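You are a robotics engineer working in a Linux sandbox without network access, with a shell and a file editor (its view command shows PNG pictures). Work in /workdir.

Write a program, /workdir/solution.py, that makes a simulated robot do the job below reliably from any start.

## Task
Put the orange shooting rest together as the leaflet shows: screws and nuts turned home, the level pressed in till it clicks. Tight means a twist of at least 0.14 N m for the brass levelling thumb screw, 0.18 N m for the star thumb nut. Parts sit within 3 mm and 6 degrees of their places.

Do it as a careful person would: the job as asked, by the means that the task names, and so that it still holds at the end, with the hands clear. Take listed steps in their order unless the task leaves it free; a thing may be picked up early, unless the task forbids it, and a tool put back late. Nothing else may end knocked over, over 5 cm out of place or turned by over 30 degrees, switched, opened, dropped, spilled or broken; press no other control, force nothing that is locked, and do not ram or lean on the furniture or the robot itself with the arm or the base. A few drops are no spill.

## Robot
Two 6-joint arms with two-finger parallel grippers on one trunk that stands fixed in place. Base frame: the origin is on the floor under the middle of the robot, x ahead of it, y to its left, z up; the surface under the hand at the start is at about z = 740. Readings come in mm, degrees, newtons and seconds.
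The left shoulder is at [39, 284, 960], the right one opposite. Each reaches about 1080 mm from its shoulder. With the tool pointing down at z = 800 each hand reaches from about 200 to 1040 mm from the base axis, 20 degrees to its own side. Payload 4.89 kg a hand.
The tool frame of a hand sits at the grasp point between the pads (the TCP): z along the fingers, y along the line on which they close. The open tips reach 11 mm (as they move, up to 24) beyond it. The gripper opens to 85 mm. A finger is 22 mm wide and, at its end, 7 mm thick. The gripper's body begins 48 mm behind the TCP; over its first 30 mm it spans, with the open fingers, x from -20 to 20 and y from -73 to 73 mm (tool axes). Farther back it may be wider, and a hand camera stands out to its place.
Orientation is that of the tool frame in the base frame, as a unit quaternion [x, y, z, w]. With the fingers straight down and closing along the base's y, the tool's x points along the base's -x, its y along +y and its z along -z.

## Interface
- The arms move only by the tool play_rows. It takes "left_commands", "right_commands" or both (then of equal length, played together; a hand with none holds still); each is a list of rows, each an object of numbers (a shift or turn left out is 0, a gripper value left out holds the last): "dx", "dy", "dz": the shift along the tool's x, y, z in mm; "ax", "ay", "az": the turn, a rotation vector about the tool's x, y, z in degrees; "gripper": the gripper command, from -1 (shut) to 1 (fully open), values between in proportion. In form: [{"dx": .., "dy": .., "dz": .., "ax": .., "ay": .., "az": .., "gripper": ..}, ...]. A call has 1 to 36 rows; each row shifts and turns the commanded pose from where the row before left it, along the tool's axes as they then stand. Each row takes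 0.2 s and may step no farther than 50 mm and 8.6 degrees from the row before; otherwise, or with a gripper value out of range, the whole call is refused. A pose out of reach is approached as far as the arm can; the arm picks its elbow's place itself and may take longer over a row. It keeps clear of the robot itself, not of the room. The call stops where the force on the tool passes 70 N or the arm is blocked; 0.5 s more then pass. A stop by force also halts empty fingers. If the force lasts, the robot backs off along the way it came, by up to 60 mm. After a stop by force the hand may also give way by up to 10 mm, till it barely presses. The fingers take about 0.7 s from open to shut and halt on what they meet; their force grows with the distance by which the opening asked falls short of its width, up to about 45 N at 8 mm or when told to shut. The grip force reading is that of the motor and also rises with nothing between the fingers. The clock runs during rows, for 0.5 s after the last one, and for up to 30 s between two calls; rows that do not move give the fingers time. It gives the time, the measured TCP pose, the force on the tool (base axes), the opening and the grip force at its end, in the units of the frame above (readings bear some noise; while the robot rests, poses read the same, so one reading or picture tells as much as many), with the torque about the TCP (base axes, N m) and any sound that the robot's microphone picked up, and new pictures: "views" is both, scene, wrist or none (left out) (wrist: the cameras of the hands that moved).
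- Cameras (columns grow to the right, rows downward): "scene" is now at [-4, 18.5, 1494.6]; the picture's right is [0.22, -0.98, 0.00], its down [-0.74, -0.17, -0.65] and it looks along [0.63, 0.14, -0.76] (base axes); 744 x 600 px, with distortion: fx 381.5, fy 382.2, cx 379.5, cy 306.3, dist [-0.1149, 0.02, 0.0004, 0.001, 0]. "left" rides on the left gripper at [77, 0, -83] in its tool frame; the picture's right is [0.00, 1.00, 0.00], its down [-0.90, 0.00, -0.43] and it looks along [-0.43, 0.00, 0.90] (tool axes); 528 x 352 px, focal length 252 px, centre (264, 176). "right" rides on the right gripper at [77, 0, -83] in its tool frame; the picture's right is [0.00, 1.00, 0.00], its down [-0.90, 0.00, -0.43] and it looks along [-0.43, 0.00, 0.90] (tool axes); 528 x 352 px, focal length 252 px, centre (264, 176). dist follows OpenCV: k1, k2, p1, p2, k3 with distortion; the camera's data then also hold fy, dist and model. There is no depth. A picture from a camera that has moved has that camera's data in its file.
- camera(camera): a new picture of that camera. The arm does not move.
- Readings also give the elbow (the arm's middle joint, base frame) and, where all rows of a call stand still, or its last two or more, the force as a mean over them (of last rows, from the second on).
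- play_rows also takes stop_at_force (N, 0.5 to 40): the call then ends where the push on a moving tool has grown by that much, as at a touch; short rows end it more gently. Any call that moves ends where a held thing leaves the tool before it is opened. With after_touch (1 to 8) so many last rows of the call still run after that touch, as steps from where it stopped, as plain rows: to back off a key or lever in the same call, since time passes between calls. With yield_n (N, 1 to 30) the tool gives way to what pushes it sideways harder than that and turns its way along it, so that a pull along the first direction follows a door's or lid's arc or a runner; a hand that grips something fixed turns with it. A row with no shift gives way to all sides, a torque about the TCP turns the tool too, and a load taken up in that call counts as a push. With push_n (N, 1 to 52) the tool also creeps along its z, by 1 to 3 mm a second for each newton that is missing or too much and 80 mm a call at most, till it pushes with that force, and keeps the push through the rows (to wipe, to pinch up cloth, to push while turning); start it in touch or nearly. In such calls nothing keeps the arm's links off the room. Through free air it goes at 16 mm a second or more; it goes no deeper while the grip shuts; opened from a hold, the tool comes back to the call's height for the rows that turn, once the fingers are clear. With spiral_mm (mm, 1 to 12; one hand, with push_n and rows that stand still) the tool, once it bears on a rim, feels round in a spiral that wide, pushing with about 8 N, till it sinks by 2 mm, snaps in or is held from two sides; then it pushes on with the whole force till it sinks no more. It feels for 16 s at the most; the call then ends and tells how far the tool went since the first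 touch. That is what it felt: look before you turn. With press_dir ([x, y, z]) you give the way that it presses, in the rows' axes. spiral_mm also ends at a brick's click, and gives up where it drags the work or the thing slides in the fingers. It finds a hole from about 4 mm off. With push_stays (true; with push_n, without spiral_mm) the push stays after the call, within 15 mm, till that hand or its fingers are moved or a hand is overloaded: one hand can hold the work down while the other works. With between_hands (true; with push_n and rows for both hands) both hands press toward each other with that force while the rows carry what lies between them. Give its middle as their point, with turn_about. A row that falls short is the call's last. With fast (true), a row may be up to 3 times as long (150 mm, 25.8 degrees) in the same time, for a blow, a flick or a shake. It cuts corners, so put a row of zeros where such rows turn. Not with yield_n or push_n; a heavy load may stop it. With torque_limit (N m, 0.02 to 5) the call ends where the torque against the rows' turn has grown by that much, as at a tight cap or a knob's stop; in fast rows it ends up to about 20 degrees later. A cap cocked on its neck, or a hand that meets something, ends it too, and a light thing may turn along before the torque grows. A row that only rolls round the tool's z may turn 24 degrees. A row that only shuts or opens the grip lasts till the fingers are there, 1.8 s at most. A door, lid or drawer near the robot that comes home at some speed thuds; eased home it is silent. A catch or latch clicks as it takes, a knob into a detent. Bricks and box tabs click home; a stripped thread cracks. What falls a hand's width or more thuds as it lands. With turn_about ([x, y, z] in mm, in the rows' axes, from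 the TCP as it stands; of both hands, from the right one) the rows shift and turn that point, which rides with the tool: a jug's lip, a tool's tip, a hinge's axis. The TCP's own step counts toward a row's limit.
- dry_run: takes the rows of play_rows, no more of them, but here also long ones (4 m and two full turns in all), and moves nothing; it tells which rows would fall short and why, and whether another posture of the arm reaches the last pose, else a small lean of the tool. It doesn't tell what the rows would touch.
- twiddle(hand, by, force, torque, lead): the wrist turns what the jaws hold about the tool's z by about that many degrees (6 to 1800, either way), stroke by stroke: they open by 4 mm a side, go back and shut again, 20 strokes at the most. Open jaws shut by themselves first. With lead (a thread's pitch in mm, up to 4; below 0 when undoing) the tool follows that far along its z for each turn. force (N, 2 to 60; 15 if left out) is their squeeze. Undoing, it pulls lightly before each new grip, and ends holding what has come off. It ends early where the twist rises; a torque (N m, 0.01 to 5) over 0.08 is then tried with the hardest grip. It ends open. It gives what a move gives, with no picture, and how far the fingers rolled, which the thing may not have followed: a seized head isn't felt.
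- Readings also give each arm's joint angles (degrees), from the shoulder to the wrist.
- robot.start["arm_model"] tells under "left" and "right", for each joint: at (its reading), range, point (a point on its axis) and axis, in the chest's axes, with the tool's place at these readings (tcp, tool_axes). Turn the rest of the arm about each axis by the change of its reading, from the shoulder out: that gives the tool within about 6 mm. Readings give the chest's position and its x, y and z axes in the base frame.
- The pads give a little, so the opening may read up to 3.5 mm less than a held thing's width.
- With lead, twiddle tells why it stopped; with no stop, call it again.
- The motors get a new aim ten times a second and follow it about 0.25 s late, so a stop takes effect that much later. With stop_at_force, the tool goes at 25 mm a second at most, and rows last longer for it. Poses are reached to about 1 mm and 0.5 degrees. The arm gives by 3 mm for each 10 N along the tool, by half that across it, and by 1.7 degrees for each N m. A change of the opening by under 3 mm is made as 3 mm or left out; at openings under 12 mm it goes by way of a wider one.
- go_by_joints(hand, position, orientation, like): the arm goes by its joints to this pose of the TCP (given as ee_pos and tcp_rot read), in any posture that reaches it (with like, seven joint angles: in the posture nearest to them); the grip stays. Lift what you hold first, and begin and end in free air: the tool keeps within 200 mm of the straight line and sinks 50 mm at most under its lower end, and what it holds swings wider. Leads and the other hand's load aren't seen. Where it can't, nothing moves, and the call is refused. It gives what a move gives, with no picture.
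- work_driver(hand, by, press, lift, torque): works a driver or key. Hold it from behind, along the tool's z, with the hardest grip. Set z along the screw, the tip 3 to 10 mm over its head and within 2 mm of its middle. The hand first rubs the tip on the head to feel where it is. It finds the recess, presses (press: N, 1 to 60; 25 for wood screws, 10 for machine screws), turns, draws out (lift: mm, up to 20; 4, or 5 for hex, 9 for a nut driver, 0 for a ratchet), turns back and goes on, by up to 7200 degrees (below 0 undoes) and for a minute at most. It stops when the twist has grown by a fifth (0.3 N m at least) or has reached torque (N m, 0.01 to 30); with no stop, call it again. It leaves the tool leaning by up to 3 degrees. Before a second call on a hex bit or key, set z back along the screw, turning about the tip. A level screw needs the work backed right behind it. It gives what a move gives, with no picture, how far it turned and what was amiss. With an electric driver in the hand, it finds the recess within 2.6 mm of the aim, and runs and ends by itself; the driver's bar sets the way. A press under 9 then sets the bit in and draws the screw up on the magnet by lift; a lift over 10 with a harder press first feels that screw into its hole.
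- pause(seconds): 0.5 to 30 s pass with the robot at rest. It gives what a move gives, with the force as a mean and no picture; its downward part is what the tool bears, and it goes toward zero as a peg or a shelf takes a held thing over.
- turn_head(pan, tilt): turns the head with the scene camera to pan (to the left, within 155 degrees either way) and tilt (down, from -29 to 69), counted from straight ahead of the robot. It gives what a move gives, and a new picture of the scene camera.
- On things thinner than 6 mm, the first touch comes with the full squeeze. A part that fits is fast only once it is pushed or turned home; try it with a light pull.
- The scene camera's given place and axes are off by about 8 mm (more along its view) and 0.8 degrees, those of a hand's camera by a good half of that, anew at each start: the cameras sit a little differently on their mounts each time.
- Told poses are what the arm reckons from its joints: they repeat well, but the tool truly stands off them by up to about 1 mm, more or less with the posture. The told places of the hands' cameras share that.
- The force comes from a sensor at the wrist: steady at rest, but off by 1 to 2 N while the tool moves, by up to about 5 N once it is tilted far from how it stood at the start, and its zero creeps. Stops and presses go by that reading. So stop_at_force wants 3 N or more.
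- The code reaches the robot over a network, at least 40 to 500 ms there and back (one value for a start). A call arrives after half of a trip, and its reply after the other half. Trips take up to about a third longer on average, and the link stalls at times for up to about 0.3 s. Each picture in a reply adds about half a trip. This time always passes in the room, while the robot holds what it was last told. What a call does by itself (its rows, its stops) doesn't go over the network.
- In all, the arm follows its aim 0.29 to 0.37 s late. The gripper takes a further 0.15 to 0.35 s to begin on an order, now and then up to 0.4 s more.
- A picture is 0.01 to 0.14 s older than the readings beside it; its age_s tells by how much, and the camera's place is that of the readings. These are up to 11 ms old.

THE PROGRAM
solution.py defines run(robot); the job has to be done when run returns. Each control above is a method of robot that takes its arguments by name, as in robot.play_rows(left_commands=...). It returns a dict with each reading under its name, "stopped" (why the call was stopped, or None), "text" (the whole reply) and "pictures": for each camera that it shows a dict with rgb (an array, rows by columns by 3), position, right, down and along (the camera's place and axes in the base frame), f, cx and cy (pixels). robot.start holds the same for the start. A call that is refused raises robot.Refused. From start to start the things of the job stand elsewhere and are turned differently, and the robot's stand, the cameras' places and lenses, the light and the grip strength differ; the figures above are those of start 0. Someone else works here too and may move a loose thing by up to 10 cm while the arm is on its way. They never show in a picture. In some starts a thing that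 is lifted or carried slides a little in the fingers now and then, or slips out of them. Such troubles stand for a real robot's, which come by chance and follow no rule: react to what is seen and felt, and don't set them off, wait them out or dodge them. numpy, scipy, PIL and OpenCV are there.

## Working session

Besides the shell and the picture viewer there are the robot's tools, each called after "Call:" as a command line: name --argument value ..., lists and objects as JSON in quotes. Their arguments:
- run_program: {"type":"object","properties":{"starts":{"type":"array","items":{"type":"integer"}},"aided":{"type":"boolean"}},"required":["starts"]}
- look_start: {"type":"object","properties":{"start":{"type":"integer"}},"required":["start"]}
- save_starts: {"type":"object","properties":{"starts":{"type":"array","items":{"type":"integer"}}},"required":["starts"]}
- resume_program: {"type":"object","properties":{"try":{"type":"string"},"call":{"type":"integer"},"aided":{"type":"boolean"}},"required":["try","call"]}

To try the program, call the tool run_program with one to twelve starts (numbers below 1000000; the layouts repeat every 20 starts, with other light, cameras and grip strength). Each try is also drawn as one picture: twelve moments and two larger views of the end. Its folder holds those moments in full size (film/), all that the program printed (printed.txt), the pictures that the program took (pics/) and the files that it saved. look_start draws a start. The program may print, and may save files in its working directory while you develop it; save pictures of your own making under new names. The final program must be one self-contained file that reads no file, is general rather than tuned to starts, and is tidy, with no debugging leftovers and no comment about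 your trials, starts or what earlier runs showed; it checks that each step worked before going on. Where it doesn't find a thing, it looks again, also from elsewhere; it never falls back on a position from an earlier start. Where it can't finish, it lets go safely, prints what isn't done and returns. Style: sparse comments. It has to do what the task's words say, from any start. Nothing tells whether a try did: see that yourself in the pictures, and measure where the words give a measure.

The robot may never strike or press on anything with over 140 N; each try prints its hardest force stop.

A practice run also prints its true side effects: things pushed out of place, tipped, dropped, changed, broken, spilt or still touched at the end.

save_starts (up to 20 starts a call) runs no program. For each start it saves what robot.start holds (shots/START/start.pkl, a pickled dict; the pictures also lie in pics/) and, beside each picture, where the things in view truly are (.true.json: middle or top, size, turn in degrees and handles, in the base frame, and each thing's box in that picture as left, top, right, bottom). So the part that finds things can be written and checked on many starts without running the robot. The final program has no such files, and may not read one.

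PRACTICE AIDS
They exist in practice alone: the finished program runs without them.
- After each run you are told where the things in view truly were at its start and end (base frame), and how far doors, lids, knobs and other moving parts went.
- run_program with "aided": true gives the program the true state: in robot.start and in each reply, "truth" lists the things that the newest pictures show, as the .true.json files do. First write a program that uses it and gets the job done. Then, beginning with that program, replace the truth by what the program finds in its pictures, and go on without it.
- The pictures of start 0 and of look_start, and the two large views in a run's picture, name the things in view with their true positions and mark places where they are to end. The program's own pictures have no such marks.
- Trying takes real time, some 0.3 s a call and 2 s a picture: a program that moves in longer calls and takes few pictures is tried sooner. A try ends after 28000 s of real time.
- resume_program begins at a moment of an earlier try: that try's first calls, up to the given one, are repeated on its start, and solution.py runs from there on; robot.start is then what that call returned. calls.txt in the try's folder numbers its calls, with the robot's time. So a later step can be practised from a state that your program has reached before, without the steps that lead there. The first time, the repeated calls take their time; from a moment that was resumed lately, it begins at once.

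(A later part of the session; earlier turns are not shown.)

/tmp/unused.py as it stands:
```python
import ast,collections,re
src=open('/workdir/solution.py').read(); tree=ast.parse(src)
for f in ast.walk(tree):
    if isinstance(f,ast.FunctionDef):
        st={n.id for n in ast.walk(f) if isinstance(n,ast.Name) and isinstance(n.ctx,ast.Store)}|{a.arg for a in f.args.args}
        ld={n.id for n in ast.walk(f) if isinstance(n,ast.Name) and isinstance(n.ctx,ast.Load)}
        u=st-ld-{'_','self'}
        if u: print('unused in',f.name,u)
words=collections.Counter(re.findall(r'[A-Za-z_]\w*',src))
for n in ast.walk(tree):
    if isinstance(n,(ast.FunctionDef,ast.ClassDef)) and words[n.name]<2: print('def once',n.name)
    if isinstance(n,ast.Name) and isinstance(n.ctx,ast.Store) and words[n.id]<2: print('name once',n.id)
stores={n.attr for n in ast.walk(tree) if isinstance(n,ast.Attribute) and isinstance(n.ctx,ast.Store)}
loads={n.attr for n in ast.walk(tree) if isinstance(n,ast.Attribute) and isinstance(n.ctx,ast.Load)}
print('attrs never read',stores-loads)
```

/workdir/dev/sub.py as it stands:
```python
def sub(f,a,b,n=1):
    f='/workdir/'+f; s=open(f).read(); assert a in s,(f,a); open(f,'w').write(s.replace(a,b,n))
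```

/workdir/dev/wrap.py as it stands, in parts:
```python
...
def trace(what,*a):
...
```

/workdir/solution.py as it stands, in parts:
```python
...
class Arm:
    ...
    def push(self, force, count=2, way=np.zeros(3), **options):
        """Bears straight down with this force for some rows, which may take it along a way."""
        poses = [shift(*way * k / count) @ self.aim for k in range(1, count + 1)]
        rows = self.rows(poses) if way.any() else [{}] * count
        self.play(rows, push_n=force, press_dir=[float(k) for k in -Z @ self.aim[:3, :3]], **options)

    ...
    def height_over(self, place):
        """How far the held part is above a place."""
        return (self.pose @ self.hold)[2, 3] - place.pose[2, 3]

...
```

```bash
cd /workdir && sed -n 1560,2122p solution.py
```

```text
        return bool(views) and best_fit(part.kind.shape, [part.pose], views, spread=(2, 2, 1, 1, 1, 2))[2] > SEEN

    def survey(self, wide):
        """Finds the loose parts in pictures from afar, and looks closely for those that aren't plain to see."""
        missing = {p: p.pose for p in self.world.parts if not p.fast and not self.stayed(p, wide)}
        for part in missing:
            part.put(None)
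        doubtful = []
        for name in SIGNS:
            parts = [part for part in missing if part.name == name]
            found = self.guesses(parts, wide) + [(None, 0)] * len(parts) if parts else []
            for part, (pose, quality) in zip(parts, found):
                part.former = missing[part] if quality > LIKELY else None
                part.put(pose if quality > LIKELY or missing[part] is None else missing[part])
                doubtful += [part] * int(quality < SURE)
        for part in doubtful:
            with contextlib.suppress(Lost):
                self.find(part, wide)

    def taken(self, pose, parts):
        """Whether one of these parts would lie off the table, or where something else is known to be."""
        kind = parts[0].kind
        if (apply(inv(self.world.bench) @ pose, kind.shape.centre)[:2] < TOP.least[:2] + 3).any():
            return True
        points = apply(pose, kind.points)
        others = [s for p in self.world.parts if p not in parts and (p.kind is kind or not p.fast) for s in p.solids]
        *bounds, leaflet = self.world.fixed
        sunk = (clearance(points, bounds, 2) < -4) | (clearance(points, [leaflet], 2) < -10)
        return np.mean(clearance(points, others, 2) < 0.8) > 0.45 or sunk.mean() > 0.3

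    def guesses(self, parts, views, near=None):
        """Poses for these parts of one kind, with their quality, the best first."""
        kind, world, found = parts[0].kind, self.world, []
        for view in views:
            view.expect(world.solids(parts))
        stands = [apply(world.bench, np.add(stand[:3], kind.shape.centre)) for stand in STANDS.get(kind.name, [])]
        points = list(candidates(kind, views, world, len(parts) + 4, near))
        points = points + stands if kind.name == 'screw' else stands + points
        cradle = world.named('cradle')[0]
        if cradle.fast and not world.named('bag')[0].fast:
            points += [apply(cradle.pose, (x, y, 50)) for x in (-11, 11) for y in range(-66, 67, 22)]
        for point in points:
            chosen = showing(views, point, 3)
            if chosen:
                span = max(12, kind.shape.radius / 3)
                pose, _, quality = recognise(kind, chosen, point, span, world, kind.name in ('jaw', 'cradle'))
                twins = [f for f in found if kind.misfit(pose, f[0])[0] < 18]
                if quality > 0.15 and not self.taken(pose, parts) and all(f[1] < quality for f in twins):
                    found = [f for f in found if all(f is not t for t in twins)] + [(pose, quality)]
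            if sum(f[1] > SURE for f in found) >= len(parts):
                break
        return sorted(found, key=lambda f: -f[1])

    def close_ups(self, point, distance, count, subject, earlier=()):
        views, first = list(earlier), len(earlier)
        for arm in sorted(self.arms, key=lambda a: norm(a.base - point) - 60 * a.busy):
            while len(views) < first + count and (view := self.use(arm).view_anew(point, distance, views, subject)):
                views.append(view)
        return views[first:]

    def find_base(self):
        """Looks where the tripod base stands, in case it has been pushed."""
        world, base, before = self.world, self.world.base, self.world.base.pose
        views = [view.expect(world.solids([base, *base.load])) for view in self.close_ups(base.centre, 280, 3, base)]
        if views:
            poses = np.array([before @ turn(Z, yaw) for yaw in range(-30, 31, 2)])
            offsets = np.mgrid[-104:105:4, -104:105:4, :1].reshape(3, -1).T
            fits = []
            for start in [before] + leaders(poses, offsets, sweep(TRIPOD, poses, offsets, views, 4), 4):
                base.put(start)
                fits.append(best_fit(TRIPOD, [start], [view.expect(world.solids([base])) for view in views],
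                                     spread=(3, 3, 0.1, 0.02, 0.02, 2), frame=start, reaches=(7, 5, 4, 3, 2, 2)))
            pose, _, quality = max(fits, key=lambda fit: fit[1])
            base.put(pose if quality > SEEN else before)

    def study(self, part, guess):
        """Looks closely where the part may be. Gives the quality of the best fit there, its pose and the views."""
        part.put(guess)
        kind, views = part.kind, []
        distance = 150 + 0.65 * max(0, np.ptp(kind.shape.corners, axis=0).max() - 50)
        for count in (2, 1):
            views += self.close_ups(part.centre, distance, count, part, views)
            if not views:
                return 0, guess, views
            for view in views:
                view.expect(self.world.solids([part]))
            anew = recognise(kind, views, part.centre, max(12, kind.shape.radius / 4), self.world)
            kept = best_fit(kind.shape, [guess], views, spread=(2, 2, 2, 0.7, 0.7, 2))
            pose, evidence, quality = kept if kept[1] > anew[1] - 0.06 * abs(anew[1]) else anew
            quality *= np.clip(evidence / 95, 0, 1)
            if not 0.08 < quality < LIKELY:
                break
        return 0 if self.taken(pose, [part]) else quality, self.world.settled(kind, pose), views

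    def likeliest(self, part, views, near=None):
        return [pose for pose, _ in self.guesses([part], views, near)[:3]] if views else []

    def leads(self, part, wide):
        """Lists of poses where the part may be: where it was, in the wide views, around where it was, anywhere."""
        last = None if part.pose is None else part.centre
        yield [pose for pose in (part.pose, part.former) if pose is not None]
        yield self.likeliest(part, wide)
        yield [] if last is None else self.likeliest(part, self.close_ups(last, 300, 3, part), last)
        for twist in (0, 70, -70):
            yield self.likeliest(part, self.overviews(twist))

    def find(self, part, wide=(), unmoved=SEEN):
        """Gets a close look at the part. The longer the search, the less sure a fit has to be."""
        last, best = part.pose, (0, None, [])
        for guesses, needed in zip(self.leads(part, wide), (LIKELY, LIKELY, 0.37, 0.32, SEEN, SEEN)):
            for guess in guesses:
                best = max(best, self.study(part, guess), key=lambda fit: fit[0])
                if guess is last and best[0] > 0 and part.kind.misfit(best[1], last)[0] < 4:
                    needed = unmoved
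                if best[0] >= LIKELY:
                    break
            if best[0] >= needed:
                part.put(best[1])
                part.views, part.former = best[2], None
                return
            part.put(None)
        raise Lost('the %s is nowhere to be seen' % part.name)


# ---------------------------------------------------------------- the job

STUDS = [shift(0, 68 * side) @ turn(Z, -90 * side) for side in (1, -1)]
# The leaflet's steps: the part, what it goes on, its seats there, and how high above them it enters and is let go.
STEPS = [
    ('screw', 'base', [shift(x, y, 1) for x, y in FEET], 25, 7.5),
    ('level', 'base', [shift(LEVEL_X, 0, 36)], 7.5, 2.5),
    ('ring', 'base', [shift(z=HUB_TOP)], 16, 4),
    ('wheel', 'base', [shift(z=60)], 12, 0),
    ('column', 'base', [shift(z=24)], 48, 0),
    ('cradle', 'column', [shift(z=63.7)], 30, 0),
    ('jaw', 'cradle', [shift(z=38) @ stud for stud in STUDS], 20, 0),
    ('washer', 'cradle', [shift(z=41.4) @ stud for stud in STUDS], 16.6, 5.6),
    ('nut', 'cradle', [shift(z=44.4) @ stud for stud in STUDS], 13.6, 5.5),
    ('bag', 'cradle', [shift(z=38) @ turn(Z, 90)], 28, 0),
    ('pin', 'cradle', [shift(75.8, 0, 36.7)], 19, 0),
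]
# The pitch of each thread, the twist in N m to which it is turned home, and the degrees turned between checks.
THREADS = {'screw': (1.25, 0.2, 720), 'nut': (1.0, 0.25, 240)}


class Job:
    def __init__(self, robot):
        self.robot, self.world = robot, World()
        self.arms = [Arm(robot, name, self.world) for name in ('left', 'right')]
        self.lookout = Lookout(robot, self.world, self.arms)
        self.seats = [(name, Place(local, self.world.named(parent)[0], depth, drop, turned=name == 'nut'))
                      for name, parent, places, depth, drop in STEPS for local in places]

    def reach(self, move):
        """Brings the open fingers round the part, after a last look that it is still there."""
        arm, part, shape = self.lookout.use(move.arm), move.part, move.part.kind.shape
        arm.failures.append(move.take)
        arm.open(move.grip.opening)
        arm.travel(move.take @ shift(z=-BACK))
        view = arm.look().expect(self.world.solids([part]))
        pose, _, quality = best_fit(shape, [part.pose], [view], spread=(3, 3, 0.5, 1, 1, 2))
        if quality < 0.2 or part.kind.misfit(pose, part.pose)[0] > 3:
            raise Trouble('the %s is not where it was' % part.name)
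        tilt = 0.05 if move.place.turned and move.take is move.leave else 1
        pose = refine(shape, part.pose, part.views + [view], spread=(1, 1, 1, tilt, tilt, 2), reaches=(3, 2))
        pose = self.world.settled(part.kind, pose)
        tool = pose @ inv(part.pose) @ move.take
        part.put(pose)
        arm.settle(tool @ shift(z=5 - BACK))
        if not arm.feel(tool[:3, 2], [3] * 6 + [2] * 7 + [1] * 8):
            arm.settle(tool)
        elif (tool[:3, 3] - arm.pose[:3, 3]) @ tool[:3, 2] < 3:
            arm.line(arm.pose @ shift(z=-0.7))
        else:
            arm.line(tool @ shift(z=-BACK))
            raise Trouble('the fingers met something on the way to the %s' % part.name)
        if move.grip.flat:
            arm.open(move.grip.width + 5)
            arm.feel(tool[:3, 2], [0.5] * 9)
        arm.held, arm.hold, arm.grip = part, inv(arm.pose) @ part.pose, move.grip

    def take(self, move):
        arm, part, width = move.arm, move.part, move.grip.width
        self.reach(move)
        rise = lift_height(part, part.pose, self.world, 8)
        if width > 12 and not move.grip.flat:
            arm.open(width + 3)
        arm.open(0)
        if not max(width - 4, width / 3) < arm.gap < width + 3:
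            self.let_go(arm)
            raise Trouble('the fingers missed the %s' % part.name)
        if arm.feel(Z, [1.5] * 4 + [4] * int(rise / 4), 20):
            self.let_go(arm)
            raise Trouble('the %s is stuck' % part.name)
        arm.failures.pop()

    def let_go(self, arm):
        arm.held.put(arm.pose @ arm.hold)
        arm.held = None
        arm.open(arm.grip.opening)
        arm.line(arm.aim @ shift(z=-BACK), 8)

    def check_hold(self, arm, view):
        """Finds how the part now sits between the pads; tells whether it has slid."""
        part, shape = arm.held, arm.held.kind.shape
        view.expect(self.world.solids([part]))
        view.likelihoods['white'] = view.likelihood('steel')
        expected = arm.pose @ arm.hold
        grip = placed(arm.pose, apply(expected, arm.grip.point))
        # One picture doesn't show shifts along its line of sight, so a slide is taken to go downward if it can.
        sight, fall = [unit(way @ grip[:3, :3] * (1, 0, 1)) for way in (grip[:3, 3] - view.eye, -Z)]
        across, aside = np.cross(Y, sight), np.cross(Y, fall)
        still = best_fit(shape, [expected], [view], spread=(0.1, 0.4, 0.4, 0.5, 0.7, 0.5),
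                         frame=grip @ swing(Z, across), reaches=(3, 2, 2))
        slides = [(across, range(-30, 31, 5), -12, 18, 1.5)]
        if angle(sight, fall) > 25:
            slides = [(fall, range(-30, 31, 5), -4.5, 18, 1.5)]
        if 25 < angle(sight, fall) < 55:
            slides.append((aside * np.sign(aside @ sight), [0], 3, 9, 3.5))
        fits = [(still[2] + 0.12, still)]
        for way, turns, first, last, least in slides:
            frame = grip @ swing(Z, way)
            poses = np.array([frame @ turn(Y, a) @ inv(frame) @ expected for a in turns])
            offsets = np.arange(first, last + 0.1, 1.5)[:, None] * frame[:3, 2]
            scores = sweep(shape, poses, offsets, [view], 1.5)
            unturned = shift(*offsets[scores[len(turns) // 2].argmax()]) @ expected
            for start, play in [(unturned, 0.3)] + [(T, 4) for T in leaders(poses, offsets, scores, len(turns) // 3)]:
                spread = 0.2, 0.4, 3, 1, play, 1
                fit = best_fit(shape, [start], [view], spread=spread, frame=frame, reaches=(4, 3, 2, 2))
                distance, turned = part.kind.misfit(fit[0], still[0])
                if (distance > least or turned > 6) and fit[2] > (0.25 if turned < 4 else 0.33) and fit[1] > still[1]:
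                    fits.append((fit[2] - max(0, turned - 3) / 70, fit))
        best = max(fits, key=lambda fit: fit[0])[1]
        arm.hold = inv(arm.pose) @ best[0]
        part.put(best[0])
        return best is not still

    def align(self, place, views):
        """Corrects the pose of what a place belongs to."""
        world, frame = self.world, shift(*place.pose[:3, 3])
        views = [view.expect(world.solids()) for view in views]
        guides = [(world.holders if place.parent is world.holders else world.base, 0.05)]
        if place.parent.name == 'cradle':
            guides.append((place.parent, 0.4))
        for part, tilt in guides:
            spread = 1.5, 1.5, 0.3, tilt, tilt, 0.6
            pose = refine(part.kind.shape, part.pose, views, spread, frame, (6, 4, 3, 2, 2), part.load)
            part.put(pose)

    def rethink(self, arm, places):
        """The best of these places for the part as it is held now, and the tool's pose there."""
        grip = copy.copy(arm.grip)
        grip.pose = inv(arm.hold)
        grip.axial = grip.axial and angle(grip.pose[:3, 2], -Z) < 6 and norm(grip.pose[:2, 3]) < 4
        best = min((Reach([arm], arm.held, place, self.world, [grip]) for place in places),
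                   key=lambda r: r.costs.min() + r.place.price)
        if best.costs.min() >= BLOCKED:
            raise Trouble('the %s cannot be put there as it is held' % arm.held.name)
        return best.place, best.tools[0, 0]

    def leave(self, arm, place, tool, checked=True):
        """Carries the held part to a place and lowers it into it, by feel."""
        part = arm.held

        def above(height):
            return shift(z=height) @ part.kind.nearest(place.pose, tool @ arm.hold) @ inv(arm.hold)

        arm.failures.append(tool)
        hover = max(place.depth + 8, lift_height(part, place.pose, self.world, 6))
        arm.travel(above(hover))
        for _ in range(3 * checked):
            view = arm.look()
            if not self.check_hold(arm, view):
                break
            arm.failures.pop()
            tool = self.rethink(arm, [place])[1]
            arm.failures.append(tool)
            arm.feel(Z, [3] * 3)
            arm.travel(above(hover))
        if place.parent and checked:
            self.align(place, [view])
        arm.settle(above(place.depth + 3))
        arm.feel(-Z, [0.7] * 9 + [1.2] * int(place.depth / 1.2 + 10))
        rim = max(place.depth - 7, place.drop + 2.5) if place.depth else np.inf
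        if arm.height_over(place) > rim:
            arm.push(8, 6)
        if arm.height_over(place) > rim:
            arm.push(8, spiral_mm=4)
        if place.depth and place.drop + 2.5 < arm.height_over(place) < rim:
            arm.push(7, 8, yield_n=2)
        if place.depth and not -7 < arm.height_over(place) <= rim:
            arm.line(shift(z=hover - arm.height_over(place)) @ arm.pose, 5)
            raise Trouble('the %s did not go in' % part.name)
        arm.failures.pop()

    def recover(self):
        """Leaves both hands empty; a part that is still held is set down."""
        for arm, attempt in itertools.product(self.arms, range(3)):
            try:
                if arm.held:
                    part = arm.held
                    part.put(arm.pose @ arm.hold)
                    spot = free_spots(part, self.world, [part.centre])[0]
                    places = headings(part.kind, part.pose, spot, 9)
                    if attempt == 0:
                        places += stopovers(part, self.world, part.centre)
                    if attempt < 2:
                        self.leave(arm, *self.rethink(arm, places), checked=False)
                    else:
                        arm.feel(-Z, [2] * 150)
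                    self.let_go(arm)
            except Trouble as trouble:
                print('Could not set a part down, because %s.' % trouble)

    def in_the_way(self, move):
        ends = (move.take[None], False), (move.leave[None], move.place.turned)
        for other in self.world.parts:
            if other is not move.part and not other.fast and other.solids:
                if min(hand_room(move.arm, tools, move.grip, 40, turned, other.solids) for tools, turned in ends) < 2:
                    return other
        return None

    def clear_for(self, move, waiting):
        """Puts aside a loose part that hinders the move; tells whether there was one."""
        other = self.in_the_way(move)
        if other is None or other in waiting:
            return False
        if not other.views:
            self.lookout.find(other)
        if self.in_the_way(move) is other:
            places = [place for place in stopovers(other, self.world, other.centre)
                      if norm(place.pose[:3, 3] - other.pose[:3, 3]) > 40]
            self.bring(other, places, [*waiting, move.part])
        return True

    def touch(self, arm, tool, past=3):
        """Lowers the shut finger tips to so far past this pose; tells whether they met something."""
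        self.lookout.use(arm).open(0)
        arm.failures.append(tool)
        arm.travel(shift(z=12) @ tool)
        arm.failures.pop()
        arm.settle(shift(z=5) @ tool)
        return arm.feel(-Z, [0.5] * 2 * (5 + past), 3.5)

    def drag(self, part):
        arm, tool, way = plan_drag(self.arms, part, self.world)
        touched = self.touch(arm, tool, 13)
        arm.failures.append(tool)
        if touched:
            arm.push(6, int(norm(way) / 3), way)
        else:
            arm.line(shift(*way) @ arm.aim, 3, stop_at_force=15)
        part.put(shift(*(arm.pose - tool)[:2, 3]) @ part.pose)
        arm.line(shift(z=14 + (tool - arm.aim)[2, 3]) @ arm.aim, 4)

    def bring(self, part, goals, waiting=()):
        """Brings the part to one of the goals, with new grips on the way if need be. It ends still held."""
        for _ in range(8):
            if not part.views:
                self.lookout.find(part)
            try:
                move = plan(self.arms, part, goals, self.world)
            except NoGrip:
                self.drag(part)
                continue
            if not self.clear_for(move, waiting):
                self.take(move)
                self.leave(move.arm, move.place, move.leave)
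                if move.place in goals and not waiting:
                    return move.arm
                self.let_go(move.arm)
                if move.place in goals:
                    return None
        raise Trouble('the %s could not be brought to its place' % part.name)

    def grip_axially(self, part, seat):
        """Gets the fingers round a part that stands in its seat, ready to turn it."""
        views = part.views
        part.put(placed(seat.pose, part.centre) @ shift(*-part.kind.shape.centre))
        part.views = views
        for _ in range(5):
            reach = Reach(self.arms, part, Place(part.pose, turned=True), self.world)
            move = Move(reach, reach)
            move.leave = move.take
            if not self.clear_for(move, ()):
                self.reach(move)
                move.arm.failures.pop()
                return move.arm
        raise Trouble('there is no room to turn the %s' % part.name)

    def turn_home(self, arm, seat):
        """Turns the part down its thread, keeping the fingers where they belong; tells whether it got tight."""
        part = arm.held
        pitch, torque, stint = THREADS[part.name]
        home = apply(seat.pose, arm.grip.pose[:3, 3]) + 1.5 * Z
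        travel = np.clip(arm.height_over(seat), 0, seat.drop + 1)
        rolled, tight, undone = 0, False, False
        while not tight and rolled < 360 * (seat.drop / pitch + 4):
            reply = arm.twiddle(by=stint, force=20, torque=torque, lead=pitch)
            if arm.gap < arm.grip.width - 5:
                arm.lose()
            rolled += max(reply['fingers rolled'], 120)
            left = max(0, travel - pitch * rolled / 360)
            astray = home + left * Z - arm.pose[:3, 3]
            # Fingers that have sunk too low may have caught on something else.
            tight = 'torque asked' in (reply['stopped'] or '') and astray[2] < 2.5
            if tight and left > 3 and not undone:
                arm.twiddle(by=-min(rolled + 240, 1800), force=45, lead=-pitch)
                rolled, tight, undone = 0, False, True
            elif not tight and (abs(astray[2]) > 1.5 or norm(astray[:2]) > 2.5):
                arm.line(shift(*astray * (0.6, 0.6, 1)) @ arm.pose)
        arm.hold = inv(arm.pose) @ seat.pose
        self.let_go(arm)
        return tight

    def wedge_home(self, arm, seat):
        """Pushes the held bag down between the jaws, and away from a rail that it lands on."""
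        across = seat.pose[:3, 1]
        for force in (20, 30, 40):
            unloaded = arm.torque
            arm.push(force, 10)
            if arm.height_over(seat) < 1.5:
                return
            borne = 1000 * np.cross(Z, arm.torque - unloaded) @ across / force
            arm.line(shift(z=2.5) @ arm.pose)
            arm.line(shift(*-across * np.clip(borne / 12, -1.5, 1.5)) @ arm.aim)
        arm.push(20, 6)

    def square_up(self, arm, seat):
        """Takes the seated pin to the base's middle line, which turns the cradle straight within its play."""
        world, cradle = self.world, seat.parent
        # The first survey is the finer measure, unless the base has been pushed since.
        base = world.bench if world.base.kind.misfit(world.base.pose, world.bench)[0] < 4 else world.base.pose
        ahead, aside = (inv(base) @ seat.pose)[:2, 3]
        if abs(aside) > 1:
            arm.line(shift(z=0.7) @ arm.pose)
            arm.feel(-np.sign(aside) * base[:3, 1], [abs(aside) / 6] * 6, 6)
            cradle.put(base @ turn(Z, -np.degrees(aside / ahead)) @ inv(base) @ cradle.pose)

    def clicked(self):
        return any('snap' in sound or 'click' in sound for arm in self.arms for sound in arm.sounds)

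    def press_home(self, arm):
        for force in (35, 50):
            if not self.clicked():
                arm.push(force, 10)

    def poke_home(self, part):
        """Presses on a part that stands in its seat with the tips of the shut fingers."""
        choice = first_clear(self.arms, fingertip_poses(part, (0, 15)), (-3 * Z, 12 * Z), self.world.solids([part]))
        if not choice:
            raise Trouble('there is no room to press on the %s' % part.name)
        arm, tool = choice
        self.touch(arm, tool)
        self.press_home(arm)
        arm.line(shift(z=20) @ arm.aim, 5)
        part.views = []

    def sits(self, part, seat, slack=0.0, unmoved=SEEN):
        """Whether the part is seen to sit in its seat, or no more than `slack` above it."""
        if not part.views:
            self.lookout.find(part, unmoved=unmoved)
            if norm(part.pose[:3, 3] - seat.pose[:3, 3]) < 30:
                self.align(seat, part.views)
                for view in part.views:
                    view.expect(self.world.solids([part]))
        raised = shift(z=np.clip(part.pose[2, 3] - seat.pose[2, 3], -3, slack)) @ seat.pose
        if part.name in THREADS:
            off = part.pose[:3, 3] - raised[:3, 3]
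            return norm(off[:2]) < 6 and abs(off[2]) < 2.9 and angle(part.pose[:3, 2], raised[:3, 2]) < 9
        distance, turned = part.kind.misfit(part.pose, raised)
        return distance < 2.9 and turned < (9 if slack else {'washer': 9, 'wheel': 4}.get(part.name, 5.5))

    def choose(self, name, seat):
        """The loose part of this kind that is easiest to bring to the seat."""
        def effort(part):
            if part.pose is None:
                return np.inf
            if norm(part.pose[:3, 3] - seat.pose[:3, 3]) < 30:
                return 0
            try:
                return plan(self.arms, part, [seat], self.world).total
            except Trouble:
                return 1000

        loose = [p for p in self.world.named(name) if not p.fast]
        return min(loose, key=effort) if len(loose) > 1 else loose[0]

    def attempt(self, part, seat):
        """Tries once to get the part into its seat and fast there; tells whether it is."""
        threaded, clicks = part.name in THREADS, part.name == 'level'
        slack = seat.drop + 2 if threaded or clicks else 0
        if not self.sits(part, seat, slack):
            for arm in self.arms:
                arm.sounds = []
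            arm = self.bring(part, [seat])
            if threaded and arm.grip.axial:
                return self.turn_home(arm, seat) and self.sits(part, seat, unmoved=GLIMPSED)
            if clicks and arm.grip.lean < 40:
                self.press_home(arm)
            if part.name == 'bag':
                self.wedge_home(arm, seat)
            if part.name == 'pin':
                self.square_up(arm, seat)
            self.let_go(arm)
            if not self.sits(part, seat, slack, unmoved=GLIMPSED):
                return False
        if threaded:
            return self.turn_home(self.grip_axially(part, seat), seat) and self.sits(part, seat, unmoved=GLIMPSED)
        if clicks and not self.clicked():
            self.poke_home(part)
            return self.clicked() and self.sits(part, seat, unmoved=GLIMPSED)
        return True

    def fit(self, name, seat):
        """Does one step of the leaflet."""
        for arm in self.arms:
            arm.failures = []
        losses = 0
        for number in range(12):
            try:
                if number:
                    self.lookout.review()
                part = self.choose(name, seat)
                if self.attempt(part, seat):
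                    part.put(part.kind.nearest(part.pose, seat.pose))
                    part.fast = True
                    seat.parent.riders.append(part)
                    return
            except Trouble as trouble:
                print('A setback: %s.' % trouble)
                losses += isinstance(trouble, Lost)
                if losses > 1:
                    raise
                self.recover()
                for other in self.world.parts:
                    other.views = []
        raise Trouble('the %s would not go into its place' % name)

    def withdraw(self):
        """Sets down whatever is held and takes both hands clear of the work."""
        self.recover()
        for arm in self.arms:
            try:
                arm.park()
            except Trouble:
                with contextlib.suppress(Trouble):
                    arm.open(max(arm.gap, 30))
                    arm.feel(Z, [5] * 24, 10)


def run(robot):
    job = Job(robot)
    left = list(job.seats)
    try:
        job.lookout.set_up()
        while left:
            job.fit(*left[0])
            left.pop(0)
        print('The shooting rest is put together.')
    except Exception as trouble:
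        print('Stopped: %s. Not done: %s.' % (trouble, ', '.join(name for name, _ in left)))
    job.withdraw()
```

```bash
cd /workdir && ls; ls -d tries/036* runs/036* 2>/dev/null; cat /tmp/sp.py; cat dev/lg.sh
```

```text
__pycache__
build.sh
dev
final.sh
pics
runs
shots
solution.py
src
start0
runs/036_start500
runs/036_start504
runs/036_start505
runs/036_start509
runs/036_start513
runs/036_start514
runs/036_start516
runs/036_start519
import glob,re
for f in sorted(glob.glob('runs/02[6-9]_*/log.txt')+glob.glob('runs/03[0134]_*/log.txt')):
    L=open(f).read().split('\n'); part=''
    for i,l in enumerate(L):
        if ' MOVE ' in l: part=l.split()[3]
        if 'spiral_mm' in l:
            hs=[x.split()[3:] for x in L[i-4:i+4] if ' height ' in x]
            went=re.search(r'first touch: (\[[^]]*\])',l); nxt=[x for x in L[i:i+14] if ' guide ' in x][:1]
            print(f[5:17],l.split()[0],part,hs,went and went.group(1),re.sub(' +',' ',nxt[0].split('guide')[1]) if nxt else '',('drag' in l)*'DRAG')
#!/bin/bash
# lg.sh RUN a b [grep]
awk -v a=$2 -v b=$3 '$1>=a && $1<=b' /workdir/runs/$1*/log.txt | grep -E "${4:-.}" | sed -E "s/'press_dir': \[[^]]*\],? ?//; s/\| anew.*(true)/\1/; s/ +/ /g; s/the (left|right) tool went since the first touch/went/; s/it sank and bears again, or is held from two sides/sank/" | cut -c1-${W:-190}
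```

```bash
cd /workdir && ls runs/036_start514; head -c 1500 runs/036_start514/calls.txt; echo; grep -n "spiral" runs/036_start514/calls.txt | cut -c1-400; python /tmp/sp.py | cut -c1-220 | tail -60
```

```text
calls.txt
film
film.png
pics
printed.txt
solution.py
1 3.6 s play_rows
2 5.7 s play_rows
3 5.8 s camera
4 8.2 s play_rows
5 8.3 s camera
6 10.1 s play_rows
7 10.2 s camera
8 13.3 s play_rows
9 13.4 s camera
10 18.9 s play_rows
11 19.0 s camera
12 21.7 s play_rows
13 21.8 s camera
14 25.3 s play_rows
15 25.4 s camera
16 27.3 s play_rows
17 27.4 s camera
18 29.7 s play_rows
19 29.8 s camera
20 32.1 s play_rows
21 32.2 s camera
22 34.4 s play_rows
23 34.6 s camera
24 38.1 s play_rows
25 38.2 s camera
26 43.2 s play_rows
27 49.2 s play_rows
28 49.4 s camera
29 52.4 s play_rows
30 52.6 s camera
31 58.0 s play_rows
32 58.1 s camera
33 60.8 s play_rows
34 61.0 s camera
35 64.4 s play_rows
36 64.5 s camera
37 66.4 s play_rows
38 66.5 s camera
39 68.8 s play_rows
40 68.9 s camera
41 71.2 s play_rows
42 71.3 s camera
43 73.4 s play_rows
44 73.5 s camera
45 77.0 s play_rows
46 77.1 s camera
47 98.5 s play_rows
48 102.7 s play_rows
49 102.8 s camera
50 106.1 s play_rows
51 106.2 s camera
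52 108.5 s play_rows
53 112.9 s play_rows
54 113.0 s camera
55 114.1 s play_rows
56 115.1 s play_rows
57 116.1 s play_rows
58 121.1 s play_rows
59 122.1 s play_rows
60 123.1 s play_rows
61 124.5 s play_rows
62 125.9 s play_rows
63 128.5 s play_rows
64 135.5 s play_rows
65 135.6 s camera
66 136.8 s play_rows
67 137.8 s play_rows
68 142.9 s play_rows
69 144.3 s play_rows
70 146.2 s play_rows
71 148.7 s play_rows
72 150.9 s play_rows
73 151.0 s camera
74 154.7 s play_rows
75 154.8 s camera
76 157.0 s play_rows
77 158.4 s play_rows
78 158.5 s camera
79 159.6 s
026_start100 116 screw [['25.5', '7.5', '25'], ['25.4'], ['7.8']] [-2.3, -2.3, -17.5]  [-1.8 -1.5 0. ] [ 0. 0. -2.3]  
026_start100 163 screw [['25.7', '7.5', '25'], ['25.5'], ['8.3']] [0.2, -0.3, -16.5]  [0.2 0. 0.1] [ 0. -0. 0.1]  
026_start100 546 nut [['12.2', '5.5', '13.6'], ['11.4'], ['4.3']] [0.7, -4.9, -7.2]  
026_start104 669 pin [['18.1', '0', '19'], ['17.1'], ['13.8']] [0.2, -0.2, -3.3]  [-0.4 -2.6 0.3] [0. 0. 0.5] q 0.71 
026_start104 678 pin [['16.1', '0.0', '18'], ['14.3'], ['-5.5']] [0.2, 0.0, -2.4]  [-0.4 -2.6 0.3] [0. 0. 0.5] q 0.71 
026_start105 119 screw [['24.1', '7.5', '25'], ['24.2'], ['6.7']] [0.0, -1.8, -17.3]  [ 0.1 -0.4 0.2] [0. 0. 0.3]  
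026_start109 124 screw [['25.9', '7.5', '25'], ['25.9'], ['8.4']] [-2.1, 1.1, -17.2]  [-0.8 0.5 -0.7] [-0. -0.1 -0. ]  
026_start109 379 level [['7.0', '2.5', '7.5'], ['7.0'], ['2.5']] [-0.4, 0.1, -4.7]  [0.3 0.1 0.1] [-0. 0. -0.1]  
026_start114 167 screw [['25.4', '7.5', '25'], ['25.4'], ['7.7']] [0.3, 2.3, -17.2]  [-0.1 1.8 -0.3] [ 0. -0.1 -1.7]  
026_start114 384 cradle [['33.1', '0', '30'], ['32.9'], ['3.0'], ['2.8']] [-0.5, 3.7, -29.8]  [0.3 0.1 0.2] [-0. 0. -0.]  
026_start114 640 nut [['11.2', '5.5', '13.6'], ['10.0'], ['3.1']] [0.0, -4.5, -6.9]  
026_start117 121 screw [['26.7', '7.5', '25'], ['26.6'], ['9.0']] [-2.4, -0.4, -17.5]  [-0.5 0.1 -0.3] [ 0.1 0. -0. ]  
026_start117 173 screw [['24.1', '7.5', '25'], ['24.1'], ['6.7']] [-1.9, 0.0, -17.0]  [-0.4 0. 0.2] [-0. -0.1 -0.2]  
027_start101 577 washer [['2.9', '0.0', '5'], ['2.8'], ['2.4']] [-1.1, -1.2, -0.4]  [-0.5 0.6 0.3] [ 0. -0. 0.3] q 0.67 
027_start103 263 screw [['26.8', '7.5', '25'], ['26.9'], ['9.4']] [-2.5, 0.6, -17.3]  [-0.7 0.1 0.6] [-0. -0.1 -0.1]  
027_start103 513 washer [['12.5', '5.6', '16.6'], ['11.7'], ['-0.6']] [1.7, 3.5, -12.5]  [ 0.4 -0.1 1. ] [ 0.2 0. -0.3]  
027_start106 188 screw [['25.9', '7.5', '25'], ['24.3'], ['9.1']] [-0.2, 0.2, -0.1]  [-0.1 0.5 -0.1] [ 0. -0.1 -0. ]  
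027_start106 484 washer [['2.7', '0.0', '5'], ['2.6'], ['2.6']] [-0.6, -0.6, 0.1]  [0.1 0.2 0. ] [-0. -0. 0.4] q 0.66 
027_start106 552 washer [['3.9', '0.0', '5'], ['3.5'], ['3.4']] [0.1, 1.8, -0.1]  [-0.1 -0.1 0.1] [-0. -0. -0.] q 0.67 
027_start107 140 screw [['24.6', '7.5', '25'], ['24.5'], ['6.9']] [2.5, 0.8, -17.9]  [1. 0.9 0.1] [0. 0. 0.6]  
027_start110 462 column [['48.2', '0', '48'], ['48.1'], ['1.0']] [-0.5, 0.7, -47.1]  [0. 0.1 0.2] [ 0. 0. -0.]  
027_start111 149 screw [['24.3', '7.5', '25'], ['24.3'], ['6.8']] [-2.2, -0.5, -17.1]  [-1.3 0.2 0. ] [ 0. 0. -0.2]  
027_start112 246 screw [['26.4', '7.5', '25'], ['26.4'], ['9.0']] [-0.7, -0.6, -17.1]  [-0.1 -0.4 -0.3] [ 0. -0.1 0.1]  
027_start112 378 column [['52.6', '0', '48'], ['52.6'], ['5.7'], ['5.5']] [-2.7, 1.3, -47.0]  [ 0.1 -0.1 0.3] [0. 0. 0.]  
027_start112 741 cradle [['30.1', '0', '30'], ['30.0'], ['29.7']] [0.2, 0.0, -0.3]  [-0.6 -0.8 0.3] [ 0. -0. 0.] q 0.71 
027_start112 999 nut [['12.7', '5.5', '13.6'], ['10.7'], ['4.2']] [3.2, 0.0, 0.3]  
027_start113 72 screw [['24.5', '7.5', '25'], ['24.5'], ['6.5']] [-3.9, -0.1, -17.9]  [-2.1 0.2 -0.6] [-0.1 -0. -0.2]  
027_start113 142 screw [['25.0', '7.5', '25'], ['25.0'], ['6.5']] [-1.9, -1.0, -17.9]  [-1. -0.7 0.7] [ 0. 0. -0.5]  
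028_start101 81  [['6.0', '0.0', '5'], ['5.6'], ['-1.4']] [0.6, -1.1, -7.0]  
030_start115 191 screw [['25.7', '7.5', '25'], ['20.3'], ['8.7']] [-0.4, -0.2, -0.3]  [ 0.2 0.1 -0.3] [ 0. -0.1 -0.1]  
030_start115 444 cradle [['29.0', '0', '30'], ['28.9'], ['0.5']] [-1.4, 0.3, 0.0]  [-0. -0. -0.] [-0. 0. -0.]  
030_start119 337 screw [['25.6', '7.5', '25'], ['25.5'], ['7.8']] [-3.1, -1.7, -17.5]  [-2.3 -1.5 -0.2] [-0. -0.1 0.4]  
030_start126 639 washer [['16.6', '5.6', '16.6'], ['16.2'], ['3.7']] [-0.1, -0.6, -12.5]  [-0.2 -0.2 0.5] [ 0.1 -0. 0.1]  
030_start130 123 screw [['25.2', '7.5', '25'], ['25.2'], ['7.9']] [2.7, 1.3, -17.2]  [ 1.2 0.1 -0.2] [0. 0. 0.6]  
030_start131 149 screw [['25.0', '7.5', '25'], ['25.0'], ['7.5']] [-0.3, -0.4, -16.8]  [ 0.2 -0. 0. ] [0. 0. 0.3]  
031_start140 73 screw [['25.6', '7.5', '25'], ['25.5'], ['8.4']] [1.4, 1.3, -17.1]  [ 0. 0.7 -0.7] [-0.1 0. -0.5]  
031_start142 79 screw [['25.4', '7.5', '25'], ['25.4'], ['7.6']] [-1.9, 0.1, -17.2]  [-1.4 0.3 -0.2] [-0. 0. 0.6]  
031_start142 496 nut [['10.3', '5.5', '13.6'], ['9.5'], ['2.6']] [3.8, 2.7, -6.5]  
031_start142 545 nut [['11.6', '5.5', '13.6'], ['10.7'], ['3.8']] [-2.7, -4.2, -6.9]  
031_start143 72 screw [['25.5', '7.5', '25'], ['21.1'], ['8.4']] [-0.1, 0.0, -0.3]  [-0.9 0.2 0.2] [-0.1 0. 0.4]  
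031_start143 569 nut [['10.8', '5.5', '13.6'], ['9.7'], ['2.3']] [1.6, -4.9, -7.4]  
031_start144 683 pin [['17.4', '0', '19'], ['16.3'], ['14.7']] [0.4, -0.1, -1.5]  [ 0.1 0.5 -0.2] [ 0. 0. -0.2] q 0.72 
031_start145 121 screw [['24.9', '7.5', '25'], ['24.9'], ['6.6']] [-2.4, -3.9, -18.2]  [-0.8 -1. 0.2] [ 0. 0. -0.1]  
031_start147 196 screw [['24.8', '7.5', '25'], ['24.8'], ['7.2']] [0.5, 0.6, -17.3]  [ 0.8 0.5 -0.6] [ 0. -0. 0.]  
031_start148 300 level [['7.7', '2.5', '7.5'], ['7.2'], ['2.2']] [-2.7, 1.7, -0.4]  [-2.4 1.3 0.1] [ 0.1 0. -0.4]  
033_start215 147 column [['48.3', '0', '48'], ['42.5'], ['0.6']] [-1.6, 0.7, -0.3]  [-1.3 0.7 0.1] [ 0. -0. 0.4]  
034_start200 116 screw [['24.7', '7.5', '25'], ['19.5'], ['7.6']] [-5.5, 1.3, -0.9]  [-5.8 -0.4 0. ] [ 0.1 0. -2.1]  
034_start301 142 screw [['24.6', '7.5', '25'], ['24.6'], ['7.1']] [-1.5, -2.4, -17.4]  [-0.8 -1.9 -0.3] [ 0. -0. 0.6]  
034_start301 241 screw [['25.9', '7.5', '25'], ['25.9'], ['8.5']] [-1.4, 0.1, -17.2]  [-0.3 0.6 -0.5] [-0. -0.1 -0.1]  
034_start305 75 screw [['25.9', '7.5', '25'], ['25.8'], ['8.7']] [-0.8, 0.3, -17.4]  [-0.4 0.2 0.3] [-0. 0. 0.2]  
034_start310 528 washer [['10.2', '5.6', '16.6'], ['10.0'], ['1.6']] [-1.0, 0.5, -8.4]  [-1.4 -1. -0.5] [ 0. -0.1 -1.3]  
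034_start315 194 screw [['26.5', '7.5', '25'], ['26.5'], ['9.1']] [-1.1, 0.6, -17.2]  [ 0. 0.8 -0.1] [ 0. -0. -0.1]  
034_start315 1043 pin [['18.2', '0', '19'], ['17.6'], ['-2.5']] [3.1, 3.3, -20.0]  [0. 0.5 0.5] [-0.1 0.1 0.4]  
034_start318 122 screw [['24.3', '7.5', '25'], ['24.3'], ['6.5']] [1.9, -0.2, -17.9]  [ 0.7 -0.1 -0.8] [ 0. -0.1 2.1]  
```

```bash
cd /workdir && grep -c "washer cannot be put" runs/03[0-6]_*/printed.txt | grep -v ":0"; echo; cat runs/036_*/printed.txt | head -40; for r in $(grep -l "washer cannot be put" runs/03[014]_*/log.txt); do echo == $r; n=$(grep -n "washer cannot be put" $r | head -1 | cut -d: -f1); sed -n "$((n-14)),$((n+1))p" $r | sed -E "s/'press_dir': \[[^]]*\],? ?//; s/ +/ /g" | cut -c1-200; done
```

```text
runs/030_start130/printed.txt:1
runs/031_start140/printed.txt:1
runs/034_start302/printed.txt:1
runs/034_start305/printed.txt:1
runs/036_start500/printed.txt:1
runs/036_start504/printed.txt:1
runs/036_start516/printed.txt:1

A setback: the washer cannot be put there as it is held.
The shooting rest is put together.
A setback: the washer cannot be put there as it is held.
The shooting rest is put together.
The shooting rest is put together.
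The shooting rest is put together.
The shooting rest is put together.
The shooting rest is put together.
A setback: the wheel slipped out of the fingers.
A setback: the washer cannot be put there as it is held.
A setback: the nut slipped out of the fingers.
The shooting rest is put together.
The shooting rest is put together.
== runs/030_start130/log.txt
445 1340 guide [0.1 0.2 0.5] [ 0.5 0.2 -0. ] 
449 1348 . play r 32 {'stop_at_force': 4.0} [625.1 88.1 904.6] F [-0.8 -1.3 1.4] gap 20.1 STOP22 touch
449 1348 height 1.4 5.6 16.6
456 1366 study washer kept 149 0.59 [ 0. 68.5 130.3] tilt 1 yaw -0 | anew 155 0.60 [ 0.1 68.5 130.3] tilt 3 yaw -105 
456 1366 guide [0. 0.1 0.3] [-0.1 -0.1 0. ] 
456 1366 guide [-0.1 0.1 0.1] [0. 0.2 0. ] 
456 1366 SEATED washer [ 0. 68.5 130.3] tilt 1 yaw -0 misfit 0.4 0.6 [0. 0.4 0. ] 
456 1366 === checkpoint step 11 call 456 pics 105 cpu 70 rss 411
462 1379 study washer kept 196 0.61 [-135. -384.8 12. ] tilt 1 yaw -0 | anew 209 0.65 [-135. -384.8 11.8] tilt 4 yaw -147 
462 1379 MOVE washer right w 20 lean 0 tilt 4>1 from [-135. -384.8 11.8] tilt 4 yaw -0 to [ 1.3 -67.4 130.8] tilt 1 yaw 91 
465 1386 reach washer q 0.77 [ 0.2 -0.2 0.1] 
472 1396 . play r 1 [ 489.7 -366.7 785. ] F [ 0. -0.6 0.3] gap 19.1 
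476 1408 still washer q -0.05 [-0.3 -0.2 -0.2] [-0. 0.1 0. ] 
476 1408 SLID? washer q 0.54 [-0.1 -0.5 -3.7] [-0.2 1.9 0. ] 
476 1408 TROUBLE A setback: the washer cannot be put there as it is held.
480 1420 . play r 23 {'stop_at_force': 4.0} [ 544.6 -365. 789.1] F [-0.1 -0.8 0.6] gap 18.5 STOP4 touch
== runs/031_start140/log.txt
540 1657 guide [ 0.2 -0.2 -0.1] [ 0.1 -0.1 0.1] 
544 1667 . play l 35 {'stop_at_force': 4.0} [674.5 63. 905.4] F [-0.4 1.3 2.2] gap 50.0 STOP26 touch
544 1667 height -0.3 0 20
551 1679 study jaw kept 501 0.43 [ 0.3 -66.4 126.1] tilt 1 yaw 90 | anew 500 0.43 [ 0.3 -66.4 126.1] tilt 1 yaw 90 
551 1679 guide [-0.1 -0.4 -0.1] [ 0. 0.1 -0.3] 
551 1679 guide [-0.3 0.2 -0.9] [ 0.7 -0. -0.2] 
551 1679 SEATED jaw [ 0.3 -66.4 126.1] tilt 1 yaw 90 misfit 1.2 0.9 [ 0.8 -0.5 -0.4] 
551 1679 === checkpoint step 10 call 551 pics 140 cpu 49 rss 389
556 1694 study washer kept 219 0.70 [ -78.6 -385. 12. ] tilt 1 yaw 0 | anew 230 0.72 [ -78.5 -385. 12. ] tilt 3 yaw -16 
556 1694 MOVE washer right w 20 lean 0 tilt 1>0 from [ -78.6 -385. 12. ] tilt 1 yaw 0 to [ 0.8 68.8 129.8] tilt 0 yaw -90 
559 1699 reach washer q 0.73 [ 0.1 -0.1 -0. ] 
566 1713 . play r 1 [ 594.5 -263.5 785. ] F [-0.2 0. 0. ] gap 20.1 
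570 1725 still washer q -0.05 [-0.7 0.4 -0.5] [ 0.1 0. -0. ] 
570 1725 SLID? washer q 0.34 [ 0. 0.5 -4.1] [0.2 4.1 0. ] 
570 1725 TROUBLE A setback: the washer cannot be put there as it is held.
574 1739 . play r 23 {'stop_at_force': 4.0} [ 593. -264.6 784.2] F [ 0.9 -0.3 -0.4] gap 18.9 STOP9 touch
== runs/034_start302/log.txt
440 1503 guide [0.1 0. 0. ] [-0.1 -0.3 -0.3] 
442 1510 . play l 32 {'stop_at_force': 4.0} [775. 188.3 904.8] F [ 1. -1.1 0.6] gap 19.9 STOP22 touch
442 1510 height 1.0 5.6 16.6
449 1524 study washer kept 169 0.60 [ -0.1 68.5 130.9] tilt 1 yaw 0 | anew 170 0.59 [ -0.1 68.4 130.9] tilt 2 yaw -60 
449 1524 guide [-0.2 0.4 0. ] [0. 0. 0.2] 
449 1524 guide [-0. 0.1 0.2] [0.2 0.4 0.1] 
449 1524 SEATED washer [ -0.1 68.5 130.9] tilt 1 yaw 0 misfit 0.7 0.8 [0.6 0.2 0.4] 
449 1524 === checkpoint step 11 call 449 pics 101 cpu 60 rss 388
454 1538 study washer kept 214 0.65 [ -79.9 -384.9 12.3] tilt 3 yaw 0 | anew 229 0.68 [ -79.7 -384.9 11.9] tilt 5 yaw -59 
454 1538 MOVE washer right w 20 lean 0 tilt 5>1 from [ -79.7 -384.9 11.9] tilt 5 yaw 0 to [ -0. -66.9 131.1] tilt 1 yaw 90 
457 1544 reach washer q 0.73 [ 0.3 0.2 -0. ] 
462 1556 . play r 1 [ 692.9 -264.9 784.6] F [-0.2 0.2 0.3] gap 19.9 
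465 1566 still washer q 0.47 [-0.4 -0. -0.3] [0. 0.6 0. ] 
465 1566 SLID? washer q 0.66 [ 0.2 -0.1 -1.3] [-0.3 6.8 0. ] 
465 1566 TROUBLE A setback: the washer cannot be put there as it is held.
468 1580 . play r 23 {'stop_at_force': 4.0} [ 692.5 -264.8 784.6] F [0.1 0.6 0.3] gap 19.9 STOP12 touch
== runs/034_start305/log.txt
420 1370 guide [ 0. -0.1 -0.2] [-0.2 -0.2 -0.5] 
424 1379 . play l 32 {'stop_at_force': 4.0} [725.6 188.6 904.3] F [ 1.3 -0.3 1.1] gap 19.9 STOP23 touch
424 1379 height 1.1 5.6 16.6
431 1392 study washer kept 137 0.54 [ 1.1 68.5 130.3] tilt 0 yaw 0 | anew 133 0.52 [ 1. 68.4 130.5] tilt 2 yaw -61 
431 1392 guide [-0.2 0.3 -0.2] [-0. 0.1 0.2] 
431 1392 guide [0. 0.1 0. ] [ 0.1 -0.2 -0. ] 
431 1392 SEATED washer [ 1.1 68.5 130.3] tilt 0 yaw 0 misfit 1.0 0.1 [-0.3 0.9 -0.2] 
431 1392 === checkpoint step 11 call 431 pics 97 cpu 53 rss 389
436 1407 study washer kept 233 0.73 [ -79.6 -384.9 11.8] tilt 3 yaw 0 | anew 240 0.75 [ -79.5 -384.8 11.7] tilt 3 yaw -150 
436 1407 MOVE washer right w 20 lean 0 tilt 3>0 from [ -79.6 -384.9 11.8] tilt 3 yaw 0 to [ -0.9 -67.8 131.1] tilt 0 yaw 90 
439 1412 reach washer q 0.75 [0. 0.4 0. ] 
448 1427 . play r 1 [ 643.9 -264.1 786. ] F [-0.7 0.3 -0.9] gap 19.9 
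451 1437 still washer q -0.14 [-0.1 -0. -0.1] [ 0. -0. -0.] 
451 1437 SLID? washer q 0.60 [ 0. -0.2 -5.1] [-0. -0. -0.] 
451 1437 TROUBLE A setback: the washer cannot be put there as it is held.
454 1450 . play r 23 {'stop_at_force': 4.0} [ 643.7 -264.9 782.2] F [-0.6 0.2 0.2] gap 19.3 STOP12 touch
```

```bash
cd /workdir && python - <<'E'
import sys; sys.path.insert(0,'dev')
from sub import sub
sub('src/g_job.py', """        if arm.height_over(place) > rim:
            arm.push(8, 6)
            trace('height', arm.height_over(place))
""", """        height = np.inf
        while rim < arm.height_over(place) < height - 2:
            height = arm.height_over(place)
            arm.push(8, 6)
            trace('height', arm.height_over(place))
""")
E
./final.sh; python /tmp/unused.py; diff /tmp/final_036.py solution.py; python -c "import solution" && md5sum solution.py; cp solution.py /tmp/final_037.py; rm -rf /tmp/src_037; cp -r src /tmp/src_037
```

```text
built
0
2124 solution.py
def once run
attrs never read set()
1844c1844,1846
<         if arm.height_over(place) > rim:
---
>         height = np.inf
>         while rim < arm.height_over(place) < height - 2:
>             height = arm.height_over(place)
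cc2b72c51736f197b8ca9923f534fceb  solution.py
```

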